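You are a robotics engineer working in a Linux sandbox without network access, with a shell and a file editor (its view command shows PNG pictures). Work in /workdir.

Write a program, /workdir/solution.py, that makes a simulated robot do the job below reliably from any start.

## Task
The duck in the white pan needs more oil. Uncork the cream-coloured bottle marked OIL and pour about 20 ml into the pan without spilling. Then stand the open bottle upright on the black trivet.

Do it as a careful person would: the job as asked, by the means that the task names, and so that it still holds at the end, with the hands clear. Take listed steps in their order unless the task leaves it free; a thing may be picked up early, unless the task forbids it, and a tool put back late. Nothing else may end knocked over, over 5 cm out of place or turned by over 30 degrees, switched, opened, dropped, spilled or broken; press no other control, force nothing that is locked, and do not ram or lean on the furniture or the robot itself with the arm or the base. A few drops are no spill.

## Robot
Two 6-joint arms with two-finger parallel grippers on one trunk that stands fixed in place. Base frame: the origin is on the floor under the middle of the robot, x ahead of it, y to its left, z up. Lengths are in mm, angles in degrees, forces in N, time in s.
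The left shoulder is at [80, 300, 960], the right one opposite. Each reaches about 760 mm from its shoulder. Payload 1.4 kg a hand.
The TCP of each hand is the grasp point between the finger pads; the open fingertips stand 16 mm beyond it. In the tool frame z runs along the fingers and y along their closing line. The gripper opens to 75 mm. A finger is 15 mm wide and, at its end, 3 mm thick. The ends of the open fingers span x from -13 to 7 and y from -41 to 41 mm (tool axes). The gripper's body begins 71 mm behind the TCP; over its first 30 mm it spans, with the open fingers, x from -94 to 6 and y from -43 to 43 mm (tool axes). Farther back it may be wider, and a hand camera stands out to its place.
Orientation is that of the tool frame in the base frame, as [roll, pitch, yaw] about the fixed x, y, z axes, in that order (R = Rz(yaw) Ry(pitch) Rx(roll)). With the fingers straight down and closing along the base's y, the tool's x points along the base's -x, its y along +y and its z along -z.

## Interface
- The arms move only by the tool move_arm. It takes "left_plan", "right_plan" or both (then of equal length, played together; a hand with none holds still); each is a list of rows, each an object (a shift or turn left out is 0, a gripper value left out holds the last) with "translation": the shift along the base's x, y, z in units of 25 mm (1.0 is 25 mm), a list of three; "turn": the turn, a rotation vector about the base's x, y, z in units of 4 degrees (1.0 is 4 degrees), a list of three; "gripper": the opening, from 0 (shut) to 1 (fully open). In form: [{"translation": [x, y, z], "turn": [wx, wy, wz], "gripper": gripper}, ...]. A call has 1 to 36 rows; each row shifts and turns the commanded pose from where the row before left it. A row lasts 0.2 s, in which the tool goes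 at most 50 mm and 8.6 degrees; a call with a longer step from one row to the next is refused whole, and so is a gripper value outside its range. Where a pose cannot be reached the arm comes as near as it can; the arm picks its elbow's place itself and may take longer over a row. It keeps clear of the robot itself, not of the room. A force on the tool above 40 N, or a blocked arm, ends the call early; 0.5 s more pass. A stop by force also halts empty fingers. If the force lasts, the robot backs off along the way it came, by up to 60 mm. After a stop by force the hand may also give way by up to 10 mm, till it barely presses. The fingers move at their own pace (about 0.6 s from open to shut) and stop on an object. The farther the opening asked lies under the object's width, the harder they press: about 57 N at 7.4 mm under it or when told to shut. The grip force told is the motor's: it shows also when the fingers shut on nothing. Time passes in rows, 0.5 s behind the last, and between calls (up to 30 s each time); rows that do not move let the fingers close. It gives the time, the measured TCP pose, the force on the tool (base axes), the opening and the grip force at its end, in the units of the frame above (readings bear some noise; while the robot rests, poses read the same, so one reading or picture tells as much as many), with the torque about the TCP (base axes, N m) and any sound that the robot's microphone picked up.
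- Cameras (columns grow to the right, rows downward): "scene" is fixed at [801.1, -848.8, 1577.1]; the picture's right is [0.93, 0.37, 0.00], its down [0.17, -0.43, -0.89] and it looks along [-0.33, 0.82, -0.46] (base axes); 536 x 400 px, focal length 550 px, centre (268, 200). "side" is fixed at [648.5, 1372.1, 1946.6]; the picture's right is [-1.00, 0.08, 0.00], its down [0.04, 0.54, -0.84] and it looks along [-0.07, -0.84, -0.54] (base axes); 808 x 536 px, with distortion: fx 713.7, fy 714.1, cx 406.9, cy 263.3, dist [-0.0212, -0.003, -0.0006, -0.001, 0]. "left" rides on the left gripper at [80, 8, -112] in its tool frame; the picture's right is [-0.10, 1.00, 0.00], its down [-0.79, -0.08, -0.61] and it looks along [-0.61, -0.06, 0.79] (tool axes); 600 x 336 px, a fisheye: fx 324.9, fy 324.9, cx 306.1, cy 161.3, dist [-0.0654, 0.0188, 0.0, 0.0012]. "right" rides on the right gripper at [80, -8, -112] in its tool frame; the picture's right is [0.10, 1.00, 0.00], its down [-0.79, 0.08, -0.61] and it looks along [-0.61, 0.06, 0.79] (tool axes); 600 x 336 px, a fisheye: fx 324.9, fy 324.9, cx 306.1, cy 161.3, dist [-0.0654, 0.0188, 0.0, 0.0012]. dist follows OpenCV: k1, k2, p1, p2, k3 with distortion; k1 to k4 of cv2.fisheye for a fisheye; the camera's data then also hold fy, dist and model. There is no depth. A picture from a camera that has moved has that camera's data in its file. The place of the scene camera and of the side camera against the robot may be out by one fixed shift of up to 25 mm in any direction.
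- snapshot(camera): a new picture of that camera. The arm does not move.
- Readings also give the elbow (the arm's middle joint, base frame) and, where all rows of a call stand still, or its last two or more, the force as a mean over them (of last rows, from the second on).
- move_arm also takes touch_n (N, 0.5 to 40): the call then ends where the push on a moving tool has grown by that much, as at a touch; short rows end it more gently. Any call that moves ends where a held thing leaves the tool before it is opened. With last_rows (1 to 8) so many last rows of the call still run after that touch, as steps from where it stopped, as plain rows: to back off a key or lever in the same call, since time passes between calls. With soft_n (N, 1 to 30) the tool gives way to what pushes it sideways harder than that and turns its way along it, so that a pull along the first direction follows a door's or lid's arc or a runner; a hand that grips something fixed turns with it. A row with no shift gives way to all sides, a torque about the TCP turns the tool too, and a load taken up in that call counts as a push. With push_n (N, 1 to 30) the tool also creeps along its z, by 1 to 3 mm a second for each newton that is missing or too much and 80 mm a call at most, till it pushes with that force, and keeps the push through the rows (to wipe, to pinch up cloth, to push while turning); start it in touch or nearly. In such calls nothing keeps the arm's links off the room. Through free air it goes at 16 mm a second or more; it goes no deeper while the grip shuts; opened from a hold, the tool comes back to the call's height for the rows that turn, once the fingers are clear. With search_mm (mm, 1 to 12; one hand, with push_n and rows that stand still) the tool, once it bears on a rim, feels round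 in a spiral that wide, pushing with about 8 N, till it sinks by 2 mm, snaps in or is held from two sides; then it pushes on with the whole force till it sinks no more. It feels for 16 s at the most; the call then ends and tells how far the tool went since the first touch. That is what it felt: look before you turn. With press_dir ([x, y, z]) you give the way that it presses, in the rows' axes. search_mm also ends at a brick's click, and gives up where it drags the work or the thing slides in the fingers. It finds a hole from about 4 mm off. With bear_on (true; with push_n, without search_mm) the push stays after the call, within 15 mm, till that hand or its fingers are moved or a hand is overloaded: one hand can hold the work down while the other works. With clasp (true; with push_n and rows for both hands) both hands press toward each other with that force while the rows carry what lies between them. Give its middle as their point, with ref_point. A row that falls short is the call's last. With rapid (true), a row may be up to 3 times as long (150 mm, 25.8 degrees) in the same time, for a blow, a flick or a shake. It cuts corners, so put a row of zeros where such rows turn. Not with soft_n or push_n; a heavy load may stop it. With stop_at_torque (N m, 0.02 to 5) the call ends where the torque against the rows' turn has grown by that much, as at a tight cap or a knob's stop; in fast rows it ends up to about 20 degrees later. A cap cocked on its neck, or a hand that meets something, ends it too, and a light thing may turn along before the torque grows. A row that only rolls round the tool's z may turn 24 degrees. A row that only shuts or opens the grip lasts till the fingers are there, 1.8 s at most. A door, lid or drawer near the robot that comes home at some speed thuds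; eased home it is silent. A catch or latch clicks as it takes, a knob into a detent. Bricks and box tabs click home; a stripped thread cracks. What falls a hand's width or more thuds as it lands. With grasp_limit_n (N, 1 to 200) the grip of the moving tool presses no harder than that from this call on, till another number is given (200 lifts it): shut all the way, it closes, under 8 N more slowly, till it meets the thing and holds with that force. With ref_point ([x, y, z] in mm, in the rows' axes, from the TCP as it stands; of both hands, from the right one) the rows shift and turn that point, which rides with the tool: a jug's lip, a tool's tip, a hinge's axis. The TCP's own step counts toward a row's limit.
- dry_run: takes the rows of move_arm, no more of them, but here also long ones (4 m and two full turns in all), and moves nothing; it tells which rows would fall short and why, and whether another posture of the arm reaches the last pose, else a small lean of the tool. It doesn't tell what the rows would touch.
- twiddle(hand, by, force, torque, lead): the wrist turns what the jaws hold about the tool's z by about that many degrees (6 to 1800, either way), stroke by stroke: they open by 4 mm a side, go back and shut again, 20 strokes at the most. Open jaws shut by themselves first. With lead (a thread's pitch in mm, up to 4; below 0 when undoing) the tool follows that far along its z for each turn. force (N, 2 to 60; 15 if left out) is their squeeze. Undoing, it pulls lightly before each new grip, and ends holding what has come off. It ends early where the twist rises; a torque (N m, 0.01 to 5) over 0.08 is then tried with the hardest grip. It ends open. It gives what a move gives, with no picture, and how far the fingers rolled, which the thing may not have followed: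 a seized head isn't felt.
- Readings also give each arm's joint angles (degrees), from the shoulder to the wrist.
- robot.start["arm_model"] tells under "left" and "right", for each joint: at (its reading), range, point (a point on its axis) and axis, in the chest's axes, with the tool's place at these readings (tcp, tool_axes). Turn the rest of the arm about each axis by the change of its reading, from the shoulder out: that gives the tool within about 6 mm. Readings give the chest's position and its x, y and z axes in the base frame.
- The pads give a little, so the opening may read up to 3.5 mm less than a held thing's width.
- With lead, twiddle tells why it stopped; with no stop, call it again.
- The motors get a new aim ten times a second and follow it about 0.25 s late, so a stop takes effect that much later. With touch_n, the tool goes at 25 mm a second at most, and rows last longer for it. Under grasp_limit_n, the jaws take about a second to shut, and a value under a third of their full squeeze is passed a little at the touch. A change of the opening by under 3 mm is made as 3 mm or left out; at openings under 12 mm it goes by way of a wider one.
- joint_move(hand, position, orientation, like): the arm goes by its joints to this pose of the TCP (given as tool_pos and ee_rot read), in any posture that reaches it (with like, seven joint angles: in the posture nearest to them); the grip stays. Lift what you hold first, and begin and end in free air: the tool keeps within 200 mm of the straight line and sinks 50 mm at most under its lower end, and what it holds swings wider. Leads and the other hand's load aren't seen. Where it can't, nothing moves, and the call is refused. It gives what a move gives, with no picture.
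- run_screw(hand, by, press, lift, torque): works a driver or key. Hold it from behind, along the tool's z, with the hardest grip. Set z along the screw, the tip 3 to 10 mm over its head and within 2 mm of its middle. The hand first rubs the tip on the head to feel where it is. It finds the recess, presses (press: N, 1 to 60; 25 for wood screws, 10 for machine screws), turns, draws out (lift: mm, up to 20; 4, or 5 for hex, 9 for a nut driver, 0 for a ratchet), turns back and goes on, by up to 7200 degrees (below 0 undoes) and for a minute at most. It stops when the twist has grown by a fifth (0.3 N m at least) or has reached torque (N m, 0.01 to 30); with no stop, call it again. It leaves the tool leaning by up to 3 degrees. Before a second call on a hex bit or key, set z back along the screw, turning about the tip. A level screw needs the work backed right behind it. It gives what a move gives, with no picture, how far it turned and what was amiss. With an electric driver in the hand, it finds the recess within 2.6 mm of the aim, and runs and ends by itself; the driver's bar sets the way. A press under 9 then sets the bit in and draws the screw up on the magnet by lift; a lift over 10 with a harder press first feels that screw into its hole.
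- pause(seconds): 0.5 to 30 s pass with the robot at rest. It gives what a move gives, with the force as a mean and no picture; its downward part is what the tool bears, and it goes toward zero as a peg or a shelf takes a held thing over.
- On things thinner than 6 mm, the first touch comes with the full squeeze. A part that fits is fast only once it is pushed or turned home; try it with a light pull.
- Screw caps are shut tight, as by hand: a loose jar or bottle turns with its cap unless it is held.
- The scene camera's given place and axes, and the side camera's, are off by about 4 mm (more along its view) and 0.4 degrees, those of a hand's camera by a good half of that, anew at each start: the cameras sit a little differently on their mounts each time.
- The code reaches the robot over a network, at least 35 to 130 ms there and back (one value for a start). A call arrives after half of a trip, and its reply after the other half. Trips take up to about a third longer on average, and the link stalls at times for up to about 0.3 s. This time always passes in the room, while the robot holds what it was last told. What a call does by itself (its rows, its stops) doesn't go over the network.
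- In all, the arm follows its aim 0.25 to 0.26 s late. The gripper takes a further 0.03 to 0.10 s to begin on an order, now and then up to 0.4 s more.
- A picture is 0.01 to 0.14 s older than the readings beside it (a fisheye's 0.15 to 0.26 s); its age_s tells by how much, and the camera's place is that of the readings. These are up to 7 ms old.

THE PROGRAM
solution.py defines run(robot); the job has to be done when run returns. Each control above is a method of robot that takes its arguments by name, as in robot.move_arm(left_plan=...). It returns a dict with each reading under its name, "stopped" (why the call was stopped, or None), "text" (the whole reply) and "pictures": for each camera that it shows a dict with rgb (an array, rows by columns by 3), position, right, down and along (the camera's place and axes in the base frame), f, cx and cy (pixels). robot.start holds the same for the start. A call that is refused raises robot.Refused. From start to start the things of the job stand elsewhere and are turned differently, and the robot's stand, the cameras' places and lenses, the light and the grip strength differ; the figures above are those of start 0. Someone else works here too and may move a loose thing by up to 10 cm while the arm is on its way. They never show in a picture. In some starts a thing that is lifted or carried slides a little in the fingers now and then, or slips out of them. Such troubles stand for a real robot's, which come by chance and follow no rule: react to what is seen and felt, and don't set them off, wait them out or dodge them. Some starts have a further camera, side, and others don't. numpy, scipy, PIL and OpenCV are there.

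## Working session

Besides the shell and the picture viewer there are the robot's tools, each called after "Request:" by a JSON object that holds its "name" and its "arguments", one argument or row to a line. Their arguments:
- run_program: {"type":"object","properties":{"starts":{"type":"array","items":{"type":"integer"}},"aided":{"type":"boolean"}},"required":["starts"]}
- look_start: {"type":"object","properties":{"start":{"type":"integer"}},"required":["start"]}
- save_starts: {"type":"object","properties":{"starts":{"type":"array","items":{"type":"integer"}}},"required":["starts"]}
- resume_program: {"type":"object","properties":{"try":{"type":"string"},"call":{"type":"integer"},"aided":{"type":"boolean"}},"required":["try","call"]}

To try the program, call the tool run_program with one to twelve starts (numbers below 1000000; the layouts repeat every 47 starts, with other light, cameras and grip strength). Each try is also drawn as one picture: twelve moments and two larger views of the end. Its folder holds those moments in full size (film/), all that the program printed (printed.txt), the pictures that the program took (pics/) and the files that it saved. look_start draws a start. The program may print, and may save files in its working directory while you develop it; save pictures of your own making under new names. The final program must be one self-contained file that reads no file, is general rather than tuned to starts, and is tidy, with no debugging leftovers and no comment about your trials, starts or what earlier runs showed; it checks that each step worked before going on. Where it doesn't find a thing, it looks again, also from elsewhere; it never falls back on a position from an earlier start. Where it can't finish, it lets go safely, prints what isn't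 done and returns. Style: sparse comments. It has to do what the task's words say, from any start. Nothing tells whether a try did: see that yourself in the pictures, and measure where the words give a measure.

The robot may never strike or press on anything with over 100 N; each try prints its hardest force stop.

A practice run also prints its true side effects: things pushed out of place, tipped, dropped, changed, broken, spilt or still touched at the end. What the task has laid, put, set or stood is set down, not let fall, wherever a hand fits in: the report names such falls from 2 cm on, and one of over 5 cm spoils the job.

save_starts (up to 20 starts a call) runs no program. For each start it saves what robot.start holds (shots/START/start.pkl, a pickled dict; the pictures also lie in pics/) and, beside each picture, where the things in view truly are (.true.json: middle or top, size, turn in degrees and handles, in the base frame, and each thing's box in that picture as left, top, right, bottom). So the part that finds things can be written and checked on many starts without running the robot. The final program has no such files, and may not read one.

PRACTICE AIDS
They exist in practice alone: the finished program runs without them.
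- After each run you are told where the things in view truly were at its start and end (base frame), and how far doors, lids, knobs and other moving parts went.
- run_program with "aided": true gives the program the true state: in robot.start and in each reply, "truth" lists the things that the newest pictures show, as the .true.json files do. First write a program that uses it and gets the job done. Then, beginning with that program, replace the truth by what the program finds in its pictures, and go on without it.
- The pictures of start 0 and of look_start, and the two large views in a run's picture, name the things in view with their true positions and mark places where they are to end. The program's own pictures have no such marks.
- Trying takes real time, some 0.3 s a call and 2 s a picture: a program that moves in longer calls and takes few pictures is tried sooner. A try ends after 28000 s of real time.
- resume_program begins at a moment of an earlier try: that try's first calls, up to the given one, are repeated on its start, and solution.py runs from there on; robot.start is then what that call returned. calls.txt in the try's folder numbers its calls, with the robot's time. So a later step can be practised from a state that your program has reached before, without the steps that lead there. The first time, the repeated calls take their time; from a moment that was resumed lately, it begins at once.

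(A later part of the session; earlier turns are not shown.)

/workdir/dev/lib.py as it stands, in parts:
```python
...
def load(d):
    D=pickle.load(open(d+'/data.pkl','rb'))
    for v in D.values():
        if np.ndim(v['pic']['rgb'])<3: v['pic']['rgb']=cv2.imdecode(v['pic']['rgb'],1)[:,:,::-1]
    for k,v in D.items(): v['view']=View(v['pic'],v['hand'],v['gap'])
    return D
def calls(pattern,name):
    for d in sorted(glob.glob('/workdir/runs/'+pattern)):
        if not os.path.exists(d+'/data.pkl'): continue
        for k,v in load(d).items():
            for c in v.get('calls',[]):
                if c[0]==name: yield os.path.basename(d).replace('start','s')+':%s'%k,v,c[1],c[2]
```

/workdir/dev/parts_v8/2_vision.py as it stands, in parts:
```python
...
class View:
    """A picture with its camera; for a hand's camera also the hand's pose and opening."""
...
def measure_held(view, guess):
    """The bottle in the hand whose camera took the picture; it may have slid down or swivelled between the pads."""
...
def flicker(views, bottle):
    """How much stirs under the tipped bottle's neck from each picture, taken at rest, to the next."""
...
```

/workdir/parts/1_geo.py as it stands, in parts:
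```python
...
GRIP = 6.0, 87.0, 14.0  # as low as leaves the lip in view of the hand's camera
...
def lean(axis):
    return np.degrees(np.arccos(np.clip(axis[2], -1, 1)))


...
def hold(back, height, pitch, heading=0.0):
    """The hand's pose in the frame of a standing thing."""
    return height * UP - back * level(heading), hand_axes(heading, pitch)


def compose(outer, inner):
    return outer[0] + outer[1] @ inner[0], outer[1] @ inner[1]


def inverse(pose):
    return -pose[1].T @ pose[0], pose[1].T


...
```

```bash
cd /workdir && cat parts/2_vision.py && sed -n 60,160p parts/1_geo.py
```

```text
# ---------------------------------------------------------------- pictures

def ramp(x, low, high):
    return np.clip((x - low) / (high - low), 0, 1)


def sample(image, pixels):
    flat = pixels.reshape(-1, pixels.shape[-2], 2).astype(np.float32)
    values = cv2.remap(image, flat, None, cv2.INTER_LINEAR, borderMode=cv2.BORDER_REPLICATE)
    return values.reshape(pixels.shape[:-1] + image.shape[2:])


class View:
    """A picture with its camera; for a hand's camera also the hand's pose and opening."""

    def __init__(self, picture, hand=None, gap=None):
        self.rgb = np.asarray(picture["rgb"], np.float32)[..., :3]
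        self.eye = np.array(picture["position"], float)
        self.axes = Rotation.from_matrix([picture[key] for key in ("right", "down", "along")]).as_matrix()
        self.focal = np.array([picture["f"], picture.get("fy", picture["f"])])
        self.middle = np.array([picture["cx"], picture["cy"]])
        self.dist = picture.get("dist", [0.0] * 5)
        self.fisheye = picture.get("model") == "fisheye"
        self.hand, self.gap = hand, gap

    def project(self, points):
        x, y, z = np.moveaxis((points - self.eye) @ self.axes.T, -1, 0)
        k = self.dist
        if self.fisheye:
            r = np.hypot(x, y) + 1e-9
            angle = np.arctan2(r, z)
            gain = angle * np.polyval([k[3], k[2], k[1], k[0], 1], angle ** 2) / r
        else:
            z = np.maximum(z, 1e-3)
            r2 = np.minimum((x * x + y * y) / z ** 2, 1.5)
            gain = np.polyval([k[4], k[1], k[0], 1], r2) / z
        return np.stack([x * gain, y * gain], -1) * self.focal + self.middle

    def sees(self, points):
        """Which points lie in the picture and not behind the camera's own gripper."""
        u, v = np.moveaxis(self.project(points), -1, 0)
        seen = (u > 2) & (v > 2) & (u < self.rgb.shape[1] - 3) & (v < self.rgb.shape[0] - 3)
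        if self.hand is not None:
            eye, ray = (self.eye - self.hand[0]) @ self.hand[1], (points - self.eye) @ self.hand[1]
            length = np.linalg.norm(ray, axis=-1)
            for reach in range(78, 190, 6):
                x, y, z = np.moveaxis(eye + ray * (reach / length)[..., None], -1, 0)
                out = np.abs(y) - self.gap / 2
                finger = (z < 18) & (x > 0.93 * z - 30) & (out > 0) & (out < 9 - 0.25 * z)
                body = (z < -66) & (np.abs(y) < 55)
                seen &= ~((finger | body) & (x < 10) & (reach < length))
        return seen

    @cached_property
    def colour(self):
        """Log brightness, red-green and yellow-blue, scaled so that faint changes of hue count."""
        r, g, b = np.moveaxis(np.log(self.rgb + 30), -1, 0)
        return np.dstack([gaussian_filter((r + g + b) / 3, 0.7),
                          gaussian_filter(2.5 * (r - g), 1.0), gaussian_filter(2.0 * ((r + g) / 2 - b), 1.0)])

    @cached_property
    def tensor(self):
        dv, du = np.gradient(self.colour, axis=(0, 1))
        return np.dstack([(du * du).sum(-1), (dv * dv).sum(-1), (du * dv).sum(-1)])

    def edge(self, pixels, normals):
        """The strength of edges across the normals, less that of edges along them."""
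        uu, vv, uv = np.moveaxis(sample(self.tensor, pixels), -1, 0)
        nu, nv = np.moveaxis(normals, -1, 0)
        return np.sqrt(np.maximum((uu - vv) * (nu * nu - nv * nv) + 4 * uv * nu * nv - 0.4 * (uu + vv), 0))

    @cached_property
    def woodiness(self):
        white = np.percentile(self.rgb[::4, ::4], 92, axis=(0, 1)).astype(np.float32) + 1
        r, g, b = np.moveaxis(gaussian_filter(self.rgb * white.mean() / white, (0.6, 0.6, 0)), -1, 0)
        hue = (g - b) / np.maximum(r - b, 1)
        return ramp((r - b) / (r + 10), 0.2, 0.5) * ramp(hue, 0.18, 0.33) * ramp(hue, 0.8, 0.65)


# The inner and the outer edge of a finger as its camera sees them (tool axes, y from the pad).
FINGER = {-1: [(-4.4, 0, 14), (-12.6, 0, 6), (-25.8, 0, -13), (-38.3, 0, -33)],
          1: [(6, 3.6, 10), (6, 7.9, -13), (6, 14.4, -28), (6, 21.8, -46), (6, 25, -55)]}


def mount_error(view):
    """How far a hand's camera sits from its given place (tool axes), judged by the outline of the dark fingers."""
    edges = np.vstack([np.linspace((*a, outward), (*b, outward), 8)
                       for outward, line in FINGER.items() for a, b in zip(line, line[1:])]) + [0, view.gap / 2, 0, 0]
    edges = np.vstack([edges, edges * [1, -1, 1, -1]])
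    best = np.zeros(3)
    for step, count in ((1.6, 8), (0.4, 5)):
        shifts = best + step * np.array(list(product(range(-count, count + 1), repeat=3)))
        points = view.hand[0] + (edges[:, :3] - shifts[:, None]) @ view.hand[1].T
        outside, inside = (sample(view.colour[..., 0], view.project(points + side * edges[:, 3:] * view.hand[1][:, 1]))
                           for side in (step, -step))
        score = np.tanh(2 * (outside - inside)).mean(-1)
        best = shifts[score.argmax()]
    return best if score.max() > 0.3 else np.zeros(3)


# ---------------------------------------------------------------- the bottle and its cork

def surface(profile, aspect=1.0, power=2.0):
    """Points and normals of a body whose superelliptic section follows a (radius, height) profile."""
    profile = np.array(profile, float)
    rings = np.vstack([np.linspace(a, b, int(np.linalg.norm(b - a) / 3) + 1, endpoint=False)
                       for a, b in zip(profile, profile[1:])] + [profile[-1]])
    angles = np.linspace(0, 2 * np.pi, 48, endpoint=False)
    section = np.column_stack([np.cos(angles), np.sin(angles), 0 * angles])
    section = section / (np.abs(section) ** power).sum(1, keepdims=True) ** (1 / power) * [1, aspect, 0]
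    points = rings[:, :1, None] * section + rings[:, 1:, None] * UP
    return points, unit(np.cross(np.roll(points, -1, 1) - np.roll(points, 1, 1), np.gradient(points, axis=0)))


PROFILE = [(20, 0), (22.5, 0.3), (24, 1.5), (24.5, 4), (24.5, 106), (23.7, 112), (20.8, 118), (11.3, 131),
           (11.2, 146), (12.5, 148), (12.5, 151), (12, 151.8), (10.5, 152)]
BOTTLE = [surface(PROFILE, 43 / 49, 5.4)]
SHOULDER = [surface([(24.5, 95)] + PROFILE[4:], 43 / 49, 5.4)]
CORKED = [surface(PROFILE[:-2], 43 / 49, 5.4),
          surface([(11, 153.9), (12.2, 154), (12.7, 155), (13.5, 166), (12.9, 168), (11.5, 169), (9, 169.2)])]


def outline(shapes, pose, view):
    """The visible points of the shapes' silhouette, their pixels and the normals in the picture."""
    eye, found = (view.eye - pose[0]) @ pose[1], []
    for points, normals in shapes:
        both = np.concatenate([points, normals], -1)
        facing = ((points - eye) * normals).sum(-1)
        for a, b, fa, fb in ((both, np.roll(both, 1, 1), facing, np.roll(facing, 1, 1)),
                             (both[1:], both[:-1], facing[1:], facing[:-1])):
            cut = fa * fb < 0
            found.append(a[cut] + (b[cut] - a[cut]) * (fa[cut] / (fa[cut] - fb[cut]))[:, None])
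    found = np.vstack(found)
    points, normals = pose[0] + found[:, :3] @ pose[1].T, found[:, 3:] @ pose[1].T
    seen = view.sees(points)
    points, normals = points[seen], normals[seen]
    pixels = view.project(points)
    cell = 1.5 * view.focal[0] / np.linalg.norm(pose[0] + 100 * pose[1][:, 2] - view.eye)
    _, kept = np.unique((pixels // cell) @ [1, 4096], return_index=True)
    return points[kept], pixels[kept], unit(view.project(points[kept] + normals[kept]) - pixels[kept])


def support(shapes, pose, view):
    """How well the picture's edges bear out the silhouette, from 0 to 1."""
    _, pixels, normals = outline(shapes, pose, view)
    if len(pixels) < 20:
        return 0.0
    before, on, beyond = view.edge(pixels + np.array([-1.5, 0, 1.5])[:, None, None] * normals, normals)
    beside = np.maximum(before, beyond)
    return float(np.mean(on / (0.015 + np.maximum(on, beside)) * ramp(on / (1e-6 + beside), 0.6, 1.3)))


def fit(shapes, pose, view, spread, widths=(4, 3, 2, 1.5, 1, 1), prior=None):
    """Draw the silhouette onto the edges. spread: how far shift (mm) and turn (degrees) may be off the prior."""
    prior = prior or pose
    stiffness = 4 / np.square(spread)
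    for width in widths:
        points, pixels, normals = outline(shapes, pose, view)
        if len(pixels) < 20:
            break
        offsets = np.linspace(-2.5, 2.5, 21) * max(width, 1.2)
        strength = view.edge(pixels[:, None] + offsets[:, None] * normals[:, None], normals[:, None])
        near = np.exp(-0.5 * (offsets / (1.5 * width)) ** 2)
        likely = strength ** 2 * (strength / (0.01 + maximum_filter(strength, (1, 7)))) ** 2 / (strength + 0.03) ** 1.5 * near
        total = likely.sum(1) + 1e-9
        wanted = likely @ offsets / total
        weight = total / (total + 0.1) / (1 + (wanted / width) ** 2)
        pivot = pose[0] + 100 * pose[1][:, 2]
        motions = [axis + 0 * points for axis in pose[1].T] + [np.radians(np.cross(axis, points - pivot)) for axis in pose[1].T]
        jacobian = ((view.project(points + np.array(motions)) - pixels) * normals).sum(-1)
        off = np.r_[(prior[0] + 100 * prior[1][:, 2] - pivot) @ pose[1], rotvec(pose[1].T @ prior[1])]
        step = np.linalg.solve((jacobian * weight) @ jacobian.T + np.diag(stiffness),
                               jacobian @ (weight * wanted) + stiffness * off)
        axes = pose[1] @ rotation(step[3:])
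        pose = pivot + pose[1] @ step[:3] - 100 * axes[:, 2], axes
    return pose


def cork_candidates(view, places, count):
    """The places of a grid at which the picture shows a cork-sized spot of wood."""
    pixels = view.project(places)
    scale = view.focal[0] / np.linalg.norm(places - view.eye, axis=-1)[..., None]
    sums = cv2.integral(view.woodiness, sdepth=cv2.CV_32F)

    def total(half):
        return sum(du * dv * sample(sums, pixels + 0.5 + half * scale * [du, dv]) for du in (-1, 1) for dv in (-1, 1))

    score = (total(8) / 256 - (total(26) - total(17)) / 1548) / scale[..., 0] ** 2 * view.sees(places)
    peaks = (score == maximum_filter(score, 9)) & (score > max(0.15, 0.5 * score.max()))
    return places[peaks][np.argsort(-score[peaks])[:count]]


def grid(origin, first, second):
    return origin + first[:, None] + second[None]


def plane(xs, ys, z):
    return grid(z * UP, np.outer(xs, [1, 0, 0]), np.outer(ys, [0, 1, 0]))


def cork_of(pose):
    return pose[0] + CORK_HEIGHT * pose[1][:, 2]


def best_fit(shapes, starts, view, spread):
    """The support and the pose of the best fit from any of the starting poses."""
    def ranked(pairs, widths):
        poses = [(fit(shapes, pose, view, spread, widths, start), start) for pose, start in pairs]
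        return sorted(((support(shapes, pose, view), pose, start) for pose, start in poses), key=lambda r: -r[0])

    rough = ranked([(start, start) for start in starts], (3, 2, 1.5))
    fine = ranked([(pose, start) for _, pose, start in rough[:6]], (2, 1.5, 1, 1, 1))
    return fine[0][:2] if fine else (0.0, None)


def bottle_starts(view, corks, axes, yaws=(0,), ranges=(1,), leans=(0,)):
    for cork, yaw, scale, tip in product(corks, yaws, ranges, leans):
        turned = rotation(tip * view.axes[2]) @ axes @ rotation(yaw * UP)
        yield view.eye + scale * (cork - view.eye) - CORK_HEIGHT * turned[:, 2], turned


def search_bottle(view):
    """Look for the corked bottle all over the front of the counter."""
    corks = cork_candidates(view, plane(np.arange(300, 720, 4), np.arange(-480, 400, 4), COUNTER_Z + CORK_HEIGHT), 4)
    if view.hand is None:
        return best_fit(CORKED, bottle_starts(view, corks, np.eye(3), range(0, 180, 30)), view, [10, 10, 4, 1, 1, 20])
    starts = bottle_starts(view, corks[:3], np.eye(3), range(0, 180, 30), (0.8, 0.9, 1, 1.1, 1.22))
    return best_fit(CORKED, starts, view, [25, 25, 25, 4, 4, 20])


def across(view, reach, step):
    steps = np.arange(-reach, reach + step / 2, step)
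    return grid(0, np.outer(steps, view.axes[0]), np.outer(steps, view.axes[1]))


def snapped(view, shapes, starts, reach, count):
    """The starting poses, shifted across the view to where their silhouettes meet most edges."""
    for place, axes in starts:
        shifts = across(view, reach, 2 * np.linalg.norm(place + 100 * axes[:, 2] - view.eye) / view.focal[0])
        points, _, normals = outline(shapes, (place, axes), view)
        if len(points) > 20:
            strength = view.edge(view.project(points[::3] + shifts[..., None, :]), normals[::3])
            score = (strength / (strength + 0.03)).mean(-1)
            peaks = score == maximum_filter(score, 5)
            yield from ((place + shift, axes) for shift in shifts[peaks][np.argsort(-score[peaks])[:count]])


def measure_corked(view, guess, reach, yaws=(0,), twist=1):
    """Fit the corked bottle within reach of where it is expected; it may lean otherwise than expected."""
    corks = cork_candidates(view, cork_of(guess) + across(view, reach, 2), 2)
    starts = bottle_starts(view, corks, guess[1], yaws, (0.8, 0.87, 0.94, 1, 1.07, 1.15), (-8, -4, 0, 4, 8))
    return best_fit(CORKED, snapped(view, CORKED, starts, 6, 1), view, [25, 25, 25, 3, 3, twist])


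def measure_close(view, shapes, guess):
    """Fit shapes that are nearly where they are expected."""
    starts = bottle_starts(view, [cork_of(guess)], guess[1], (0,), (0.9, 0.95, 1, 1.05, 1.1), (-2, 0, 2))
    return best_fit(shapes, snapped(view, shapes, starts, 14, 2), view, [10, 10, 10, 0.5, 0.5, 0.5])


def measure_open(view, guess):
    starts = bottle_starts(view, [cork_of(guess)], guess[1], (0,), (0.9, 1, 1.1), (-6, 0, 6))
    return best_fit(BOTTLE, snapped(view, BOTTLE, starts, 55, 2), view, [25, 25, 25, 4, 4, 6])


def measure_held(view, guess):
    """The bottle in the hand whose camera took the picture; it may have slid down or swivelled between the pads."""
    fits = []
    for slide, swivel in product(range(0, 29, 7), (0, -6, 6)):
        slid = compose(guess, (-slide * UP, np.eye(3)))
        start, prior = (compose((view.hand[0], view.hand[1] @ rotation([0, turn, 0])), slid) for turn in (swivel, 0))
        pose = fit(BOTTLE, start, view, [4, 4, 6, 3, 3, 2], (3, 2, 1.5, 1.5, 1, 1), prior)
        held = compose(inverse(view.hand), pose)
        doubt = ((inverse(held)[0][2] - inverse(guess)[0][2]) / 58) ** 2  # the neck's base can pass for the lip
        fits.append(((support(BOTTLE, pose, view) + support(SHOULDER, pose, view)) / 2 - doubt, held))
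    return max(fits, key=lambda found: found[0])


# ---------------------------------------------------------------- the trivet and the pan

def find_disc(view, feature, radius, skirt, places):
    """The score (0 to 1) and the middle of the level disc that the feature fills best, among the places."""
    spokes = np.array([level(angle) for angle in range(0, 360, 10)])
    scores = []
    for chunk in np.array_split(places, len(places) // 2000 + 1):
        middle = chunk[:, None]
        hem = np.clip(2 * (unit((view.eye - middle) * [1, 1, 0]) * spokes).sum(-1, keepdims=True), 0, 1) * skirt * UP
        contrast = sum(np.clip(sample(feature, view.project(middle + (1 - band) * radius * spokes))
                               - sample(feature, view.project(middle + (1 + band) * radius * spokes - hem)), -0.5, 1)
                       for band in (0.05, 0.14)) / 2
        seen = view.sees(middle + radius * spokes)
        scores.append((contrast * seen).sum(1) / np.maximum(seen.sum(1), 0.6 * len(spokes)))
    scores = np.concatenate(scores)
    weights = np.maximum(scores - scores.max() + 0.03, 0) * (np.linalg.norm(places - places[scores.argmax()], axis=1) < 40)
    return scores.max(), weights @ places / weights.sum()


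def find_round(view, feature, radius, skirt, region):
    """A hand's camera is placed less surely, so there the distance is judged by the size."""
    places = region.reshape(-1, 3)
    scales = [1] if view.hand is None else [0.8, 0.9, 1, 1.12, 1.25]
    _, middle = find_disc(view, feature, radius, skirt, np.vstack([view.eye + s * (places - view.eye) for s in scales]))
    steps = np.arange(-15, 16, 3.0)
    places = (middle + plane(steps, steps, 0)).reshape(-1, 3)
    scales = [1] if view.hand is None else np.linspace(0.9, 1.1, 11)
    return find_disc(view, feature, radius, skirt, np.vstack([view.eye + s * (places - view.eye) for s in scales]))


def find_trivet(view, near=None):
    darkness, steps = -gaussian_filter(view.colour[..., 0], 0.7) / 0.8, np.arange(-130, 131, 10)
    anywhere = plane(np.arange(330, 660, 10), np.arange(-400, 500, 10), TRIVET_Z)
    return find_round(view, darkness, TRIVET_RADIUS, 14, anywhere if near is None else near + plane(steps, steps, 0))


def find_pan(view):
    r, g, b = np.moveaxis(gaussian_filter(view.rgb, (1, 1, 0)), -1, 0)
    creaminess = (np.minimum(r, g) - b) / (np.maximum(r, g) + 60) / 0.1
    return find_round(view, creaminess, PAN_RADIUS, 0, plane(np.arange(600, 1000, 12), np.arange(-450, 300, 12), PAN_RIM_Z))


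def measure_rim(view, guess):
    """The middle of the pan's rim from close by, where its dark edge meets the white outside."""
    spokes = np.array([level(angle) for angle in range(0, 360, 3)])
    spokes = spokes[spokes @ unit(view.eye - guess) > 0.3]
    for step, count, width in ((5, 11, 1.5), (2, 10, 0.6)):
        places = guess + step * np.array(list(product(range(-count, count + 1), repeat=3)))
        points = places[:, None] + (PAN_RADIUS + 1.5) * spokes
        edge, wall = (sample(view.colour[..., 0], view.project(points + out * (spokes - UP))) for out in (-width, width))
        seen = view.sees(points)
        score = (np.tanh(wall - edge) * seen).sum(-1) / np.maximum(seen.sum(-1), 20)
        weights = np.maximum(score - 0.95 * score.max(), 1e-9)
        guess = weights @ places / weights.sum()
    return score.max(), guess


def clutter(view, spot):
    """How much edge the counter shows round a spot."""
    steps = np.arange(-50, 51, 2.0)
    points = (spot + plane(steps, steps, 0)).reshape(-1, 3)
    points = points[view.sees(points)]
    if len(points) < 0.4 * len(steps) ** 2:
        return np.inf
    return np.sqrt(np.percentile(sample(view.tensor, view.project(points))[:, :2].sum(-1), 99))


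# ---------------------------------------------------------------- the oil

def change(first, second):
    """How much each pixel's yellowness differs between two pictures, exposure and shake aside."""
    dark, bright = sorted((first, second), key=np.mean)
    levels = [np.percentile(rgb[::2, ::2], np.linspace(0, 100, 41), axis=(0, 1)) for rgb in (dark, bright)]
    dark = np.dstack([np.interp(dark[..., c], levels[0][:, c], levels[1][:, c]) for c in range(3)])
    a, b = (gaussian_filter(rgb @ [0.25, 0.25, -1], (0.8, 1.6)) for rgb in (dark, bright))
    differs, slope = np.abs(a - b), np.hypot(*np.gradient((a + b) / 2))
    steep = slope > np.percentile(slope, 97)
    shake = np.percentile(differs[steep] / slope[steep], 75)
    return differs - 2 * shake * maximum_filter(slope, 3)


def flicker(views, bottle):
    """How much stirs under the tipped bottle's neck from each picture, taken at rest, to the next."""
    corners = np.array([bottle[0] + height * bottle[1][:, 2] - drop * UP
                        for height, drop in ((122, 5), (160, 5), (164, 45), (122, 45))])
    pixels = np.round(views[0].project(corners)).astype(np.int32)
    region = cv2.fillPoly(np.zeros(views[0].rgb.shape[:2], np.uint8), [pixels], 1) > 0
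    return [change(a.rgb, b.rgb)[region].max(initial=0) for a, b in zip(views, views[1:])]


def yellowing(before, after, rim):
    """How much yellower the bare floor in the pan's middle has become, against the rest of it."""
    steps = np.arange(-100, 101, 2.0)
    points, radius = rim + plane(steps, steps, -PAN_DEPTH), np.hypot(*np.meshgrid(steps, steps))
    old, new = (gaussian_filter(np.log(sample(view.rgb, view.project(points)) + 8), (1, 1, 0)) for view in (before, after))
    seen = minimum_filter(before.sees(points) & after.sees(points), 5) & (radius < 100)
    bare = seen & (radius < 80)
    if bare.sum() < 200:
        return 0.0
    for unlike, share in ((maximum_filter(old @ [1, -1, 0], 5), 25),
                          (maximum_filter(old.mean(-1), 5) - minimum_filter(old.mean(-1), 5), 40)):
        bare &= unlike <= np.percentile(unlike[bare], share)
    rise = (new - old) @ [0, 1, -1]
    return np.percentile(rise[bare], 75) - np.median(rise[seen])


    return np.degrees(np.arctan2(v[1], v[0]))


def lean(axis):
    return np.degrees(np.arccos(np.clip(axis[2], -1, 1)))


def hand_axes(heading, pitch, roll=0.0):
    """Tool axes with the fingers pointing along heading and pitch degrees below level."""
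    z = level(heading) * np.cos(np.radians(pitch)) - UP * np.sin(np.radians(pitch))
    y = level(heading + 90)
    return np.column_stack([np.cross(y, z), y, z]) @ rotation(roll * UP)


def hold(back, height, pitch, heading=0.0):
    """The hand's pose in the frame of a standing thing."""
    return height * UP - back * level(heading), hand_axes(heading, pitch)


def compose(outer, inner):
    return outer[0] + outer[1] @ inner[0], outer[1] @ inner[1]


def inverse(pose):
    return -pose[1].T @ pose[0], pose[1].T


def approach(bottle, heading, stage):
    """The hand's pose at a stage of its way to the bottle, square to the face that is nearest to heading."""
    return compose(bottle, hold(*stage, 90 * round(bearing(level(heading) @ bottle[1]) / 90)))


def difference(start, end):
    return end[0] - start[0], rotvec(end[1] @ start[1].T)


def apart(a, b):
    return np.linalg.norm((a - b)[:2])


class Chain:
    """Kinematics of one arm."""

    JOINTS = [0, 1, 3, 4, 5, 6]
    STIFFNESS = np.array([80.0, 80.0, 80.0, 10.0, 10.0, 10.0])  # N m / rad

    def __init__(self, start, hand):
        model, chest = start["arm_model"][hand], np.array(start["chest position"])
        self.zero = np.array(model["at"])[self.JOINTS]
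        self.limits = np.array(model["range"])[self.JOINTS]
        self.points = np.array(model["point"])[self.JOINTS] + chest
        self.axes = unit(np.array(model["axis"])[self.JOINTS])
        self.tool = (np.array(model["tcp"]) + chest,
                     Rotation.from_matrix(np.array(model["tool_axes"]).T).as_matrix())
        self.shoulder = self.points[0]

    def forward(self, q):
        """The tool pose and the Jacobian (shift rows, then turn rows, per radian)."""
        link, points, axes = (np.zeros(3), np.eye(3)), [], []
        for point, axis, angle in zip(self.points, self.axes, q - self.zero):
            points.append(link[0] + link[1] @ point)
            axes.append(link[1] @ axis)
            turn = rotation(axis * angle)
            link = compose(link, (point - turn @ point, turn))
        tool = compose(link, self.tool)
        return tool, np.vstack([np.cross(axes, tool[0] - points).T, np.transpose(axes)])

    def solve(self, pose):
        """Joint angles for a pose, or None."""
        q, scale = np.array([0.0, 20, 110, 0, 90, 0]), np.array([1, 1, 1, 200, 200, 200.0])
        for _ in range(30):
            (p, axes), jacobian = self.forward(q)
            error = scale * np.r_[pose[0] - p, np.radians(rotvec(pose[1] @ axes.T))]
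            if np.linalg.norm(error) < 0.5:
                return q
            jacobian = scale[:, None] * jacobian
            step = np.degrees(np.linalg.solve(jacobian.T @ jacobian + 25 * np.eye(6), jacobian.T @ error))
            q = np.clip(q + step * min(1, 20 / np.abs(step).max()), *self.limits.T)
        return None

    def margin(self, *poses):
        """Degrees left to the nearest joint limit, straight elbow or folded wrist; below 0 if out of reach."""
        least = 90.0
        for pose in poses:
            q = self.solve(pose)
            if q is None:
                return -1.0
            least = min(least, *(q - self.limits[:, 0]), *(self.limits[:, 1] - q), q[2] - 32, 80 - abs(q[4] - 90))
        return least

    def strain(self, q, force):
        """As a function of n, the command with which the soft joints put out n times this force at the TCP."""
        give = np.degrees(self.forward(q)[1][:3].T @ force / 1000 / self.STIFFNESS)
        return lambda n: self.forward(q + n * give)[0]
```

```bash
cd /workdir && cat dev/trace.py | head -60; echo ----; cat dev/t77.py; echo ----; cat dev/onset.py | head -60; echo ---; ls runs/077_start1018/pics | sed -n 100,130p; cat runs/077_start1018/pics/$(ls runs/077_start1018/pics | grep json | sed -n 100p); ls dev/watch dev/pc dev/rp | head -30; ls -la runs/077_start1018/ runs/077_start1018/film; nproc
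```

```text
# ---- development only
import pickle, functools
np.set_printoptions(precision=1,suppress=True,linewidth=220)
CMD={}; DATA={}; STATE={'t':0,'truth':[]}
def LOG(*a):
    with open('log.txt','a') as f: print('%6.1f'%STATE['t'],*a,file=f)
def thing(T,name):
    L=[t for t in T or [] if t['name']==name and 'centre' in t]
    return L[0] if L else None
def brief(x):
    if isinstance(x,View): return 'view%d'%x.n
    if isinstance(x,tuple) and len(x)==2 and getattr(x[1],'shape',0)==(3,3): return '<%s z%s h%.0f>'%(x[0],(x[1][:,2]*57.3)[:2],bearing(x[1][:,0]))
    if isinstance(x,(tuple,list)): return '('+' '.join(brief(y) for y in x[:4])+')'
    if isinstance(x,(float,np.floating)): return '%.3f'%x
    if callable(x): return ''
    return str(x) if np.size(x)<7 else '..'
class Spy:
    def __init__(s,r): s.r=r; s.start=r.start; s.Refused=r.Refused; CMD.update({h:np.array(r.start[h+'_tool_pos']) for h in ('left','right')})
    def __getattr__(s,k):
        def f(**kw):
            x=getattr(s.r,k)(**kw); STATE['t']=x.get('t',STATE['t']); STATE['last']=x
            if x.get('truth'): STATE['truth']=x['truth']
            if k=='move_arm':
                for h in ('left','right'):
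                    if x['stopped']: CMD[h]=None
                    if CMD.get(h) is not None: CMD[h]=CMD[h]+25*np.sum([r.get('translation',[0,0,0]) for r in kw.get(h+'_plan',[{}])],0)
            if k!='snapshot':
                extra=[l for l in x['text'].split('\n') if l and not l.startswith(('t:','left_','right_','chest','left joints','right joints','stops so far'))]
                if extra or x['stopped']: LOG('   !',x['stopped'],extra)
            return x
        return f
_look=Arms.look
def look(self,camera):
    v=_look(self,camera); v.n=len(DATA); x=STATE['last']
    DATA[v.n]=dict(pic=x['pictures'][camera],hand=v.hand,gap=v.gap,truth=x.get('truth'),camera=camera,t=STATE['t'],calls=[])
    return v
Arms.look=look
def wrap_vision(name):
    f=globals()[name]
    def g(view,*a,**k):
        r=f(view,*a,**k); DATA[view.n]['calls'].append((name,[x for x in a if not isinstance(x,list) or len(x)>2],r))
        tr=thing(DATA[view.n]['truth'],{'find_trivet':'trivet','find_pan':'shallow casserole pan'}.get(name,'oil bottle'))
        LOG('  see',name,view.n,DATA[view.n]['camera'],brief(r),'' if not tr or name=='clutter' else 'true %s %s %s'%(tr['centre'],tr['yaw'],tr['tilt']))
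        return r
    globals()[name]=g
for n in ('search_bottle','measure_corked','measure_close','measure_open','measure_held','find_trivet','find_pan','clutter','measure_rim'): wrap_vision(n)
_play=Arms.play
def play(self,paths,marks,**k):
    try: _play(self,paths,marks,**k)
    finally:
        for h in paths:
            p,R=self.pose(h); LOG('    ',h,'%d/%.0f'%(len(marks)-1,max(marks)),p,'head %.0f pitch %.1f'%(bearing(R[:,2]),-np.degrees(np.arcsin(R[2,2]))),'gap',self.gap(h),'F',self.reading[h+'_contact_force'],'q',self.joints(h).round(),'' if CMD.get(h) is None else (CMD[h]-p).round())
Arms.play=play
def wrap_job(cls,name):
    f=getattr(cls,name)
    def g(self,*a,**k):
        LOG('>',name,*map(brief,a)); r=f(self,*a,**k); LOG('<',name,brief(r)); return r
    setattr(cls,name,g)
----
import sys,glob,os
for d in sorted(sum([glob.glob('/workdir/runs/'+g) for g in sys.argv[1:]],[])):
    C=[l.split() for l in open(d+'/calls.txt') if l[0].isdigit()]; K=''.join(c[3][0] for c in C)
    p=K.rindex('p'); f=K.index('sssssmsssssm'); before=[i for i in range(f) if K[i]=='m'][-5]
    print(os.path.basename(d),'before',C[before][0],K[before-6:f+1],'after',C[p+1][0],'steps',K[f:p].count('m'))
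----

def _dose(self):
    n=0
    while self.tilt()<93 and n<2:
        n+=self.oil_runs()
        if n==1: self.oil_runs()
        if n<2: self.roll(0.5)
    raise KeyboardInterrupt
Job.dose=_dose
_follow=Arms.follow
def follow(self,paths,pace,rest):
    import sys
    if sys.exc_info()[0] is KeyboardInterrupt: return
    _follow(self,paths,pace,rest)
Arms.follow=follow
_run2=_run
def _run(robot):
    try: _run2(robot)
    except KeyboardInterrupt: pass
---
148_right.png
149_right.json
149_right.png
150_right.json
150_right.png
152_right.json
152_right.png
153_right.json
153_right.png
154_right.json
154_right.png
155_right.json
155_right.png
156_right.json
156_right.png
158_right.json
158_right.png
159_right.json
159_right.png
160_right.json
160_right.png
161_right.json
161_right.png
162_right.json
162_right.png
164_right.json
164_right.png
165_right.json
165_right.png
166_right.json
166_right.png
{"position": [665.4, -365.0, 1080.5], "right": [-0.1729, 0.0806, -0.9816], "down": [-0.5718, 0.8033, 0.1666], "along": [0.802, 0.5901, -0.0928], "f": 324.9, "cx": 306.1, "cy": 161.3, "fy": 324.9, "dist": [-0.0654, 0.0188, 0.0, 0.0012], "model": "fisheye", "age_s": 0.169}dev/pc:
032_start0.pkl
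032_start11.pkl
032_start6.pkl
034_start15.pkl
034_start7.pkl
036_start10.pkl
036_start15.pkl
036_start18.pkl
036_start21.pkl
041_start10.pkl
041_start15.pkl
041_start19.pkl
041_start20.pkl
042_start10.pkl
042_start19.pkl
042_start20.pkl
042_start22.pkl
046_start10.pkl
046_start20.pkl
046_start25.pkl
046_start31.pkl
046_start4.pkl
046_start8.pkl
048_start33.pkl
048_start34.pkl
048_start35.pkl
048_start36.pkl
048_start37.pkl
048_start38.pkl
runs/077_start1018/:
total 1684
drwxr-xr-x   4 agent agent    4096 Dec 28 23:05 .
drwxr-xr-x 281 agent agent   12288 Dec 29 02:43 ..
-rw-r--r--   1 agent agent    6658 Jan  1  1970 calls.txt
drwxr-xr-x   2 agent agent    4096 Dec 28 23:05 film
-rw-r--r--   1 agent agent 1616425 Jan  1  1970 film.png
drwxr-xr-x   2 agent agent   20480 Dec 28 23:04 pics
-rw-r--r--   1 agent agent       0 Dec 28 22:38 printed.txt
-rw-r--r--   1 agent agent   55326 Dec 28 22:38 solution.py

runs/077_start1018/film:
total 3328
drwxr-xr-x 2 agent agent   4096 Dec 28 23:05 .
drwxr-xr-x 4 agent agent   4096 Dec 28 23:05 ..
-rw-r--r-- 1 agent agent 337039 Jan  1  1970 00_0s.png
-rw-r--r-- 1 agent agent 267175 Jan  1  1970 01_14s.png
-rw-r--r-- 1 agent agent 265793 Jan  1  1970 02_36s.png
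-rw-r--r-- 1 agent agent 264890 Jan  1  1970 03_54s.png
-rw-r--r-- 1 agent agent 270099 Jan  1  1970 04_71s.png
-rw-r--r-- 1 agent agent 268730 Jan  1  1970 05_89s.png
-rw-r--r-- 1 agent agent 272925 Jan  1  1970 06_105s.png
-rw-r--r-- 1 agent agent 320423 Jan  1  1970 07_120s.png
-rw-r--r-- 1 agent agent 261751 Jan  1  1970 08_140s.png
-rw-r--r-- 1 agent agent 262005 Jan  1  1970 09_164s.png
-rw-r--r-- 1 agent agent 261680 Jan  1  1970 10_191s.png
-rw-r--r-- 1 agent agent 328451 Jan  1  1970 11_224s.png
2
```

```bash
cd /workdir && for f in dev/t7[1-6].py dev/t6[5-9].py dev/t70.py; do echo "== $f"; head -c 700 $f; echo; done; cat dev/dump.py; cat dev/pour.sh; cat dev/lib.py | head -40
```

```text
== dev/t71.py
from lib import *
def scene_view(d):
    f=sorted(glob.glob(d+'/pics/*_scene.json'))[0]
    j=json.load(open(f)); j['rgb']=cv2.imread(f[:-4]+'png')[:,:,::-1]
    return View(j)
def topdown(d,which,half=190,k=1.0,z=918):
    view=scene_view(d); P=find_pan(view)[1]; out=[]
    for w in which:
        im=cv2.imread(sorted(glob.glob(d+'/film/*.png'))[w]); off=(im.shape[1]-view.rgb.shape[1])//2
        s=np.arange(half,-half,-1/k); px=view.project(plane(s,s,z)+P*[1,1,0])+[off,0]
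        out.append(cv2.remap(im,px.astype(np.float32),None,cv2.INTER_CUBIC))
    return out
if __name__=='__main__':
    ims=[]
    for d in sorted(sum([glob.glob('/workdir/runs/'+g) for g in sys.argv[1:]],[])):
        a
== dev/t72.py
from lib import *
import re
from t71 import topdown
for p,s in sorted(pickle.load(open('ducks.pkl','rb')),key=lambda x:x[0][0]): print(p[:3].round(),end=' ')
print()
for d in sorted(glob.glob('/workdir/runs/0[45]*')):
    if not os.path.exists(d+'/log.txt'): continue
    L=open(d+'/log.txt').read()
    fl=re.findall(r'([\d.]+)\s+flicker.*tilt ([\d.]+) .*true \[(.*?)\] (\d+)',L)
    pan=re.findall(r'see find_pan.*true \[(.*?)\]',L)
    if not fl or not pan or 'def dump' in open(d+'/solution.py').read(): continue
    pan=np.array(eval(pan[0]))*[1,1,0]
    D=pickle.load(open(d+'/data.pkl','rb')); v=[v for v in D.values() if 'bottle' in v][-1]
    ax=v['bottle'][1][:,2]; t=np.radians(float(fl[-1
== dev/t73.py
from lib import *
def pic(f):
    j=json.load(open(f[:-3]+'json')); j['rgb']=cv2.imread(f)[:,:,::-1]; return j
def pose(p,r): return np.array(p),Rotation.from_euler('xyz',r,degrees=True).as_matrix()
print(open('../runs/061_start44/pics/106_left.json').read()[:500])
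def hand_of(j):
    cam=Rotation.from_matrix(np.array([j['right'],j['down'],j['along']]).T).as_matrix()
    return cam
for f,hand,gap in (('../runs/062_start44/pics/094_left.png',pose([407.4,-68.1,1150.9],[126.4,58.0,49.5]),75),('../runs/061_start44/pics/106_left.png',pose([408.0,-67.6,1154.8],[128.0,57.3,51.0]),24.6)):
    j=pic(f)
    if gap==75: m=mount_error(View(j,hand,gap)); print('mount',m)
    j['position']=np.array(j['pos
== dev/t74.py
from lib import *
import re
def pic(f):
    j=json.load(open(f[:-3]+'json')); j['rgb']=cv2.imread(f)[:,:,::-1]; return j
# pinch pose reached (as believed) against the aim, in the traced runs
rows=[]
for d in sorted(glob.glob('/workdir/runs/05[0-7]*')):
    if not os.path.exists(d+'/log.txt'): continue
    L=open(d+'/log.txt').read().split('\n')
    for i,l in enumerate(L):
        if '> grip left 0' in l:
            j=max(k for k in range(i) if 'see measure_close' in L[k]); n=int(re.search(r'measure_close (\d+)',L[j]).group(1))
            mv=[x for x in L[j:i] if re.search(r'\s+left \d+/',x)]
            p=np.array([float(x) for x in re.search(r'\[(.*?)\]',mv[-1]).group(1).split()])
     
== dev/t75.py
from lib import *
R=pickle.load(open('/workdir/runs/%s/rec.pkl'%sys.argv[1],'rb'))
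idx=[int(a) for a in sys.argv[2].split(',')]
ims=[]
for i in idx:
    im=np.rot90(np.asarray(R[i][2])[:,300:,2::-1],-1).copy(); cv2.putText(im,str(i),(3,18),0,0.6,(0,255,0),2); ims.append(im)
mont(ims,4,w=470)
for i,r in enumerate(R):
    mv=[d for d in r[1] if abs(d[3]+90)>1.5 or d[4]>1.5]
    if mv: print(i,[[int(x) for x in d] for d in mv][:4])

== dev/t76.py
from lib import *
from t71 import scene_view
from multiprocessing import Pool
def pink(im):
    b,g,r=[cv2.GaussianBlur(im[...,i].astype(np.float32),(0,0),0.7) for i in range(3)]
    return (r>1.3*g)&(r>1.2*b)&(r>60)
def one(d):
    src=open(d+'/solution.py').read()
    if 'def dump' in src or 'Job.pour=' in src or 'def dose' not in src or not glob.glob(d+'/pics/*_scene.json'): return None
    view=scene_view(d); P=find_pan(view)[1]; F=sorted(glob.glob(d+'/film/*.png'))
    a,b=cv2.imread(F[0]),cv2.imread(F[-1]); off=(a.shape[1]-view.rgb.shape[1])//2
    old=pink(a)
    for f in F[1:4]: old|=pink(cv2.imread(f))
    new=(pink(b)&~(cv2.dilate(old.astype(np.uint8),np.ones((5,5)))>0)).astype(np.
== dev/t65.py
from lib import *
ims=[]
for d,ks in (('056_start292',(23,34,37,39,42)),('056_start300',None),('053_start210',(33,)),('056_start309',None)):
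    D=load('/workdir/runs/'+d)
    H=[k for k,v in D.items() if any(c[0]=='measure_held' for c in v['calls'])]
    for k in (ks or H[-3:]):
        v=D[k]; c=[c for c in v['calls'] if c[0]=='measure_held'][0]; view=v['view']
        im=view.rgb[:,:,::-1].astype(np.uint8).copy(); im=cv2.resize(im,None,fx=1.6,fy=1.6,interpolation=cv2.INTER_CUBIC)
        for pose,col in ((c[1][0],(255,0,0)),(c[2][1],(0,255,0))):
            for p in outline(BOTTLE,compose(view.hand,pose),view)[1]: cv2.circle(im,tuple(int(round(x)) for x in (p+0.5)*1.6-0.5),1,col,-1)
     
== dev/t66.py
from lib import *
S={s['name']:s for s in pickle.load(open('held2.pkl','rb'))}
for n in ('056_292:37','056_300:24','053_210:33','056_309:23','056_309:25'):
    s=S[n]; view=View(dict(s['pic'],rgb=cv2.imdecode(s['pic']['rgb'],1)[:,:,::-1]),s['hand'],s['gap']); print(n)
    for slide, swivel in product(range(0, 29, 7), (0, -6, 6)):
        prior = compose(s['guess'], (-slide * UP, np.eye(3)))
        start = compose((np.zeros(3), rotation([0, swivel, 0])), prior)
        pose = fit(BOTTLE, compose(view.hand, start), view, [4, 4, 6, 3, 3, 2], (3, 2, 1.5, 1.5, 1, 1), compose(view.hand, prior))
        print('  ',slide,swivel,'%.0f'%inverse(compose(inverse(view.hand),pose))[0][2],'%.2f %.2f'%(sup
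== dev/t67.py
from lib import *
from multiprocessing import Pool
S=pickle.load(open('held2.pkl','rb'))
def one(s):
    view=View(dict(s['pic'],rgb=cv2.imdecode(s['pic']['rgb'],1)[:,:,::-1]),s['hand'],s['gap']); out=[]
    for slide, swivel in product(range(0, 29, 7), (0, -6, 6)):
        prior = compose(s['guess'], (-slide * UP, np.eye(3)))
        start = compose((np.zeros(3), rotation([0, swivel, 0])), prior)
        pose = fit(BOTTLE, compose(view.hand, start), view, [4, 4, 6, 3, 3, 2], (3, 2, 1.5, 1.5, 1, 1), compose(view.hand, prior))
        out.append((slide,swivel,inverse(compose(inverse(view.hand),pose))[0][2]-inverse(s['guess'])[0][2],support(BOTTLE, pose, view),support(SHOULDER, pose, view)))
 
== dev/t68.py
from lib import *
from multiprocessing import Pool
S=pickle.load(open('held2.pkl','rb'))
h=lambda p:inverse(p)[0][2]
def one(s):
    view=View(dict(s['pic'],rgb=cv2.imdecode(s['pic']['rgb'],1)[:,:,::-1]),s['hand'],s['gap'])
    r=measure_held(view,s['guess'])
    jump=None
    if s['res'][0]>0.5 and 92<h(s['res'][1])<104:
        g=compose(s['res'][1],(16*UP,np.eye(3))); q=measure_held(view,g); jump=(q[0],h(q[1])-h(s['res'][1]))
    return r,jump
if __name__=='__main__':
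    with Pool(2) as p: R=p.map(one,S)
    for s,(r,j) in zip(S,R):
        if abs(h(r[1])-h(s['res'][1]))>3 or h(r[1])-h(s['guess'])>9: print(s['name'],'guess %.0f old %.0f (%.2f) new %.0f (%.2f)'%(h(s['guess']),h(s['res'][1
== dev/t69.py
from lib import *
ims=[]
for d in ('057_start336','057_start333','057_start330','057_start364'):
    D=load('/workdir/runs/'+d)
    k=[k for k,v in D.items() if any(c[0]=='measure_rim' for c in v['calls'])][-1]
    v=D[k]; c=[c for c in v['calls'] if c[0]=='measure_rim'][0]; view=v['view']
    im=view.rgb[:,:,::-1].astype(np.uint8).copy()
    sp=np.array([level(a) for a in range(0,360,3)])
    for mid,col in ((c[1][0],(255,0,0)),(c[2][1],(0,255,0))):
        P=mid+151.5*sp
        for p in view.project(P[view.sees(P)]): cv2.circle(im,tuple(int(round(x)) for x in p),1,col,-1)
    im=np.rot90(im,1).copy(); cv2.putText(im,'%s %.2f'%(d[-3:],c[2][0]),(3,18),0,0.6,(255,0,255),2); ims.append(im); p
== dev/t70.py
from lib import *
old={}; exec(open('parts_v7/1_geo.py').read(),old); exec(open('parts_v7/2_vision.py').read(),old)
S=pickle.load(open('held2.pkl','rb'))[::60]
for s in S:
    pic=dict(s['pic'],rgb=cv2.imdecode(s['pic']['rgb'],1)[:,:,::-1])
    a,b=View(pic,s['hand'],s['gap']),old['View'](pic,s['hand'],s['gap'])
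    r,q=measure_held(a,s['guess']),old['measure_held'](b,s['guess'])
    print('%.3f %.3f'%(r[0],q[0]),np.abs(r[1][0]-q[1][0]).max().round(2),mount_error(a)-old['mount_error'](b))


def dump(self):
    arms=self.arms
    self.secure(18)
    self.pan=np.array([560.0,-150,963]); self.rim=self.pan+(self.stance[0][2]-COUNTER_Z)*UP
    spot=np.array([-28.0,-8,50])
    arms.go(0.8,right=self.over_pan(0,spot+20*UP))
    arms.follow({"right": lambda s: self.over_pan(85*s,spot)},0.6,2)
    for _ in range(8):
        with suppress(Stopped): self.roll(5)
        arms.wait(1)
    arms.wait(8)
    print('dumped at',self.tilt())
    top=self.tilt()
    arms.follow({"right": lambda s: self.over_pan(top*(1-s),spot)},1,0)
    arms.wait(2)
Job.stand_on_trivet=dump
#!/bin/bash
for d in /workdir/runs/$1; do echo $(basename $d) gap $(grep "right .* gap" $d/log.txt | grep -v "gap 7" | tail -1 | sed 's/.*gap \([0-9.]*\).*/\1/') n $(grep -c flicker $d/log.txt) $(grep flicker $d/log.txt | tail -${2:-5} | sed 's/^ *\([0-9.]*\) .*flicker \([0-9]*\).* tilt \([0-9.]*\) \(\[[0-9, ]*\]\)\( true \[.*\] \([0-9]*\) read\)\?.*/\2@\3\4\6/' | tr -d ' '); done
import sys,pickle,glob,time,json,os
sys.path.insert(0,'/workdir/dev')
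exec(open('/workdir/parts/1_geo.py').read()); exec(open('/workdir/parts/2_vision.py').read())
from mont import mont
np.set_printoptions(precision=1,suppress=True,linewidth=200)
def thing(T,name):
    L=[t for t in T or [] if t['name']==name and 'centre' in t]
    return L[0] if L else None
def draw(view,shapes,pose,label='',size=300,col=(0,255,0),flip=True,tall=2):
    px=outline(shapes,pose,view)[1] if pose else []
    if len(px)==0: px=view.middle[None]
    c=(px.min(0)+px.max(0))/2; h=max(np.ptp(px,axis=0).max()*0.6,20); k=size*tall/(2*h)
    M=np.array([[k,0,size/2-k*c[0]],[0,k,size*tall/2-k*c[1]]])
    im=cv2.warpAffine(view.rgb[:,:,::-1].astype(np.uint8),M,(size,int(tall*size)),flags=cv2.INTER_CUBIC)
    for p in px@M[:,:2].T+M[:,2]: cv2.circle(im,tuple(int(round(x)) for x in p),1,col,-1)
    if flip and view.hand is not None: im=im[::-1,::-1].copy()
    for i,l in enumerate(label.split('\n')): cv2.putText(im,l,(3,16+18*i),0,0.5,(255,0,255),2)
    return im
def load(d):
    D=pickle.load(open(d+'/data.pkl','rb'))
    for v in D.values():
        if np.ndim(v['pic']['rgb'])<3: v['pic']['rgb']=cv2.imdecode(v['pic']['rgb'],1)[:,:,::-1]
    for k,v in D.items(): v['view']=View(v['pic'],v['hand'],v['gap'])
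    return D
def calls(pattern,name):
    for d in sorted(glob.glob('/workdir/runs/'+pattern)):
        if not os.path.exists(d+'/data.pkl'): continue
        for k,v in load(d).items():
            for c in v.get('calls',[]):
                if c[0]==name: yield os.path.basename(d).replace('start','s')+':%s'%k,v,c[1],c[2]
```

```bash
cd /workdir/dev && cat > t80.py <<'EOF'
from lib import *
import re
CAM={'right':np.array([[0.10,1.00,0.00],[-0.79,0.08,-0.61],[-0.61,0.06,0.79]])}
CAM['right']=Rotation.from_matrix(CAM['right']).as_matrix()
def pic(f):
    j=json.load(open(f[:-3]+'json')); j['rgb']=cv2.imread(f)[:,:,::-1]; return j
def hview(f,gap=45):
    j=pic(f); A=np.array([j['right'],j['down'],j['along']])
    R=Rotation.from_matrix(A.T@CAM['right']).as_matrix()
    return View(j,(np.array(j['position'])-R@[80,-8,-112],R),gap)
def groups(d):
    C=[l.split() for l in open(d+'/calls.txt') if l[0].isdigit()]; K=''.join(c[3][0] for c in C)
    out=[]
    for m in re.finditer('s{5}',K):
        fs=['%s/pics/%03d_right.png'%(d,int(C[i][0])+1) for i in range(m.start(),m.end())]
        if all(os.path.exists(f) for f in fs): out.append((float(C[m.start()][1]),int(C[m.start()][0]),fs))
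    return out,C
if __name__=='__main__':
  for n in sys.argv[1:]:
    d='/workdir/runs/'+n; G,C=groups(d); print(n,len(G))
    v=hview(G[0][2][0]); held=inverse(hold(*GRIP,0))
    sc,held=max((measure_held(v,inverse(hold(*GRIP,a))) for a in (0,90)),key=lambda r:r[0]); print('held',sc,inverse(held)[0])
    prev=None
    for t,c,fs in G[-9:]:
        V=[hview(f) for f in fs]; b=compose(V[0].hand,held)
        print('  t %.1f call %d tilt %.2f'%(t,c,lean(b[1][:,2])),'pos',V[0].hand[0],np.array(flicker(V,b)))
    print('  ',[' '.join(c[:4]) for c in C[G[-1][1]-3:G[-1][1]+8] if c[3]!='snapshot'])
EOF
python t80.py 077_start1018 077_start1024 077_start1025 077_start1016 077_start1020 077_start1021
```

```text
077_start1018 5
held 0.5898151299130135 [ 0.6 -8.7 82.8]
  t 137.9 call 119 tilt 72.73 pos [ 776.9 -286.8 1067.4] [1.8 1.6 1.7 1.5]
  t 181.6 call 251 tilt 81.82 pos [ 779.  -285.5 1058.9] [3.2 2.7 2.2 2.2]
  t 183.6 call 257 tilt 81.93 pos [ 779.  -285.2 1058.7] [1.6 2.5 1.9 2.7]
  t 185.5 call 263 tilt 82.75 pos [ 778.9 -285.  1059.6] [1.9 1.7 1.6 1.5]
  t 187.4 call 269 tilt 82.88 pos [ 779.1 -285.4 1057.8] [1.4 1.7 1.8 1.9]
   ['268 187.3 s move_arm', '274 189.3 s move_arm']
077_start1024 6
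held 0.6151823665862872 [-9.1 -0.1 84.7]
  t 123.0 call 113 tilt 69.49 pos [ 756.4 -130.3 1066.6] [1.9 2.1 2.4 2.3]
  t 124.9 call 119 tilt 69.55 pos [ 756.6 -130.4 1066.7] [2.5 2.2 2.  2.2]
  t 165.7 call 239 tilt 78.35 pos [ 758.  -129.5 1050.3] [2.5 2.1 1.9 3.1]
  t 167.8 call 245 tilt 79.11 pos [ 757.9 -129.  1050.4] [1.8 2.3 2.4 2.6]
  t 169.8 call 251 tilt 79.50 pos [ 758.  -129.4 1050.5] [3.1 3.  1.9 2. ]
  t 171.8 call 257 tilt 79.91 pos [ 758.6 -129.1 1050.7] [1.9 3.6 2.8 2.6]
   ['256 171.7 s move_arm', '262 173.7 s move_arm']
077_start1025 5
held 0.6219249767630116 [-6.5  2.7 98.4]
  t 180.5 call 229 tilt 77.83 pos [ 761.9 -125.1 1052.5] [ 5.4 13.3  3.5  3.8]
  t 182.4 call 235 tilt 78.23 pos [ 761.6 -124.9 1052.5] [2.9 3.3 6.  3.1]
  t 184.4 call 241 tilt 78.65 pos [ 761.8 -124.6 1053. ] [4.3 2.6 5.7 6.9]
  t 186.3 call 247 tilt 79.07 pos [ 761.9 -124.8 1052.8] [3.1 3.4 3.2 3.4]
  t 188.2 call 253 tilt 79.46 pos [ 761.9 -124.8 1053. ] [4.2 3.2 4.8 3.1]
   ['252 188.1 s move_arm', '258 190.1 s move_arm']
077_start1016 4
held 0.28624893186924955 [-3.4  2.  94. ]
  t 178.9 call 202 tilt 78.35 pos [ 751.5  -74.  1050.6] [ 4.6  3.6 14.4 12.2]
  t 181.1 call 208 tilt 78.86 pos [ 751.3  -74.3 1047.8] [3.1 3.1 3.5 3.8]
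  t 183.2 call 214 tilt 79.48 pos [ 751.4  -74.2 1047.4] [3.8 3.9 3.5 2.9]
  t 185.4 call 220 tilt 80.04 pos [ 751.6  -74.1 1047.7] [3.4 3.3 5.5 3.9]
   ['219 185.3 s move_arm', '225 187.4 s move_arm']
077_start1020 3
held 0.5557712870807578 [ -0.1 -14.4  87.4]
  t 124.1 call 126 tilt 77.10 pos [ 787.1 -282.7 1046.8] [1.5 1.7 5.1 1.6]
  t 126.0 call 132 tilt 77.75 pos [ 787.2 -282.8 1047.1] [3.7 1.5 1.4 1.3]
  t 128.0 call 138 tilt 78.37 pos [ 787.2 -283.1 1047.3] [1.7 1.5 2.3 1.6]
   ['137 127.9 s move_arm', '143 129.8 s move_arm']
077_start1021 7
held 0.656607745711056 [-1.7 -6.6 88.4]
  t 125.6 call 119 tilt 72.24 pos [ 762.1 -133.2 1059.2] [2.5 3.5 2.  2. ]
  t 127.7 call 125 tilt 72.75 pos [ 762.3 -133.2 1059.5] [3.1 2.6 1.9 7.2]
  t 129.7 call 131 tilt 73.25 pos [ 762.2 -133.2 1059.5] [2.4 2.6 5.4 4.4]
  t 175.8 call 269 tilt 83.53 pos [ 763.4 -131.5 1044.1] [2.1 1.9 2.8 2.2]
  t 177.8 call 275 tilt 84.26 pos [ 763.5 -131.3 1044.6] [2.3 2.3 2.9 3.7]
  t 179.8 call 281 tilt 84.38 pos [ 763.2 -131.4 1042.8] [2.4 2.4 1.9 1.8]
  t 181.8 call 287 tilt 85.14 pos [ 763.5 -131.5 1043.1] [2.9 2.1 3.1 2.5]
   ['286 181.7 s move_arm', '292 183.7 s move_arm']
```

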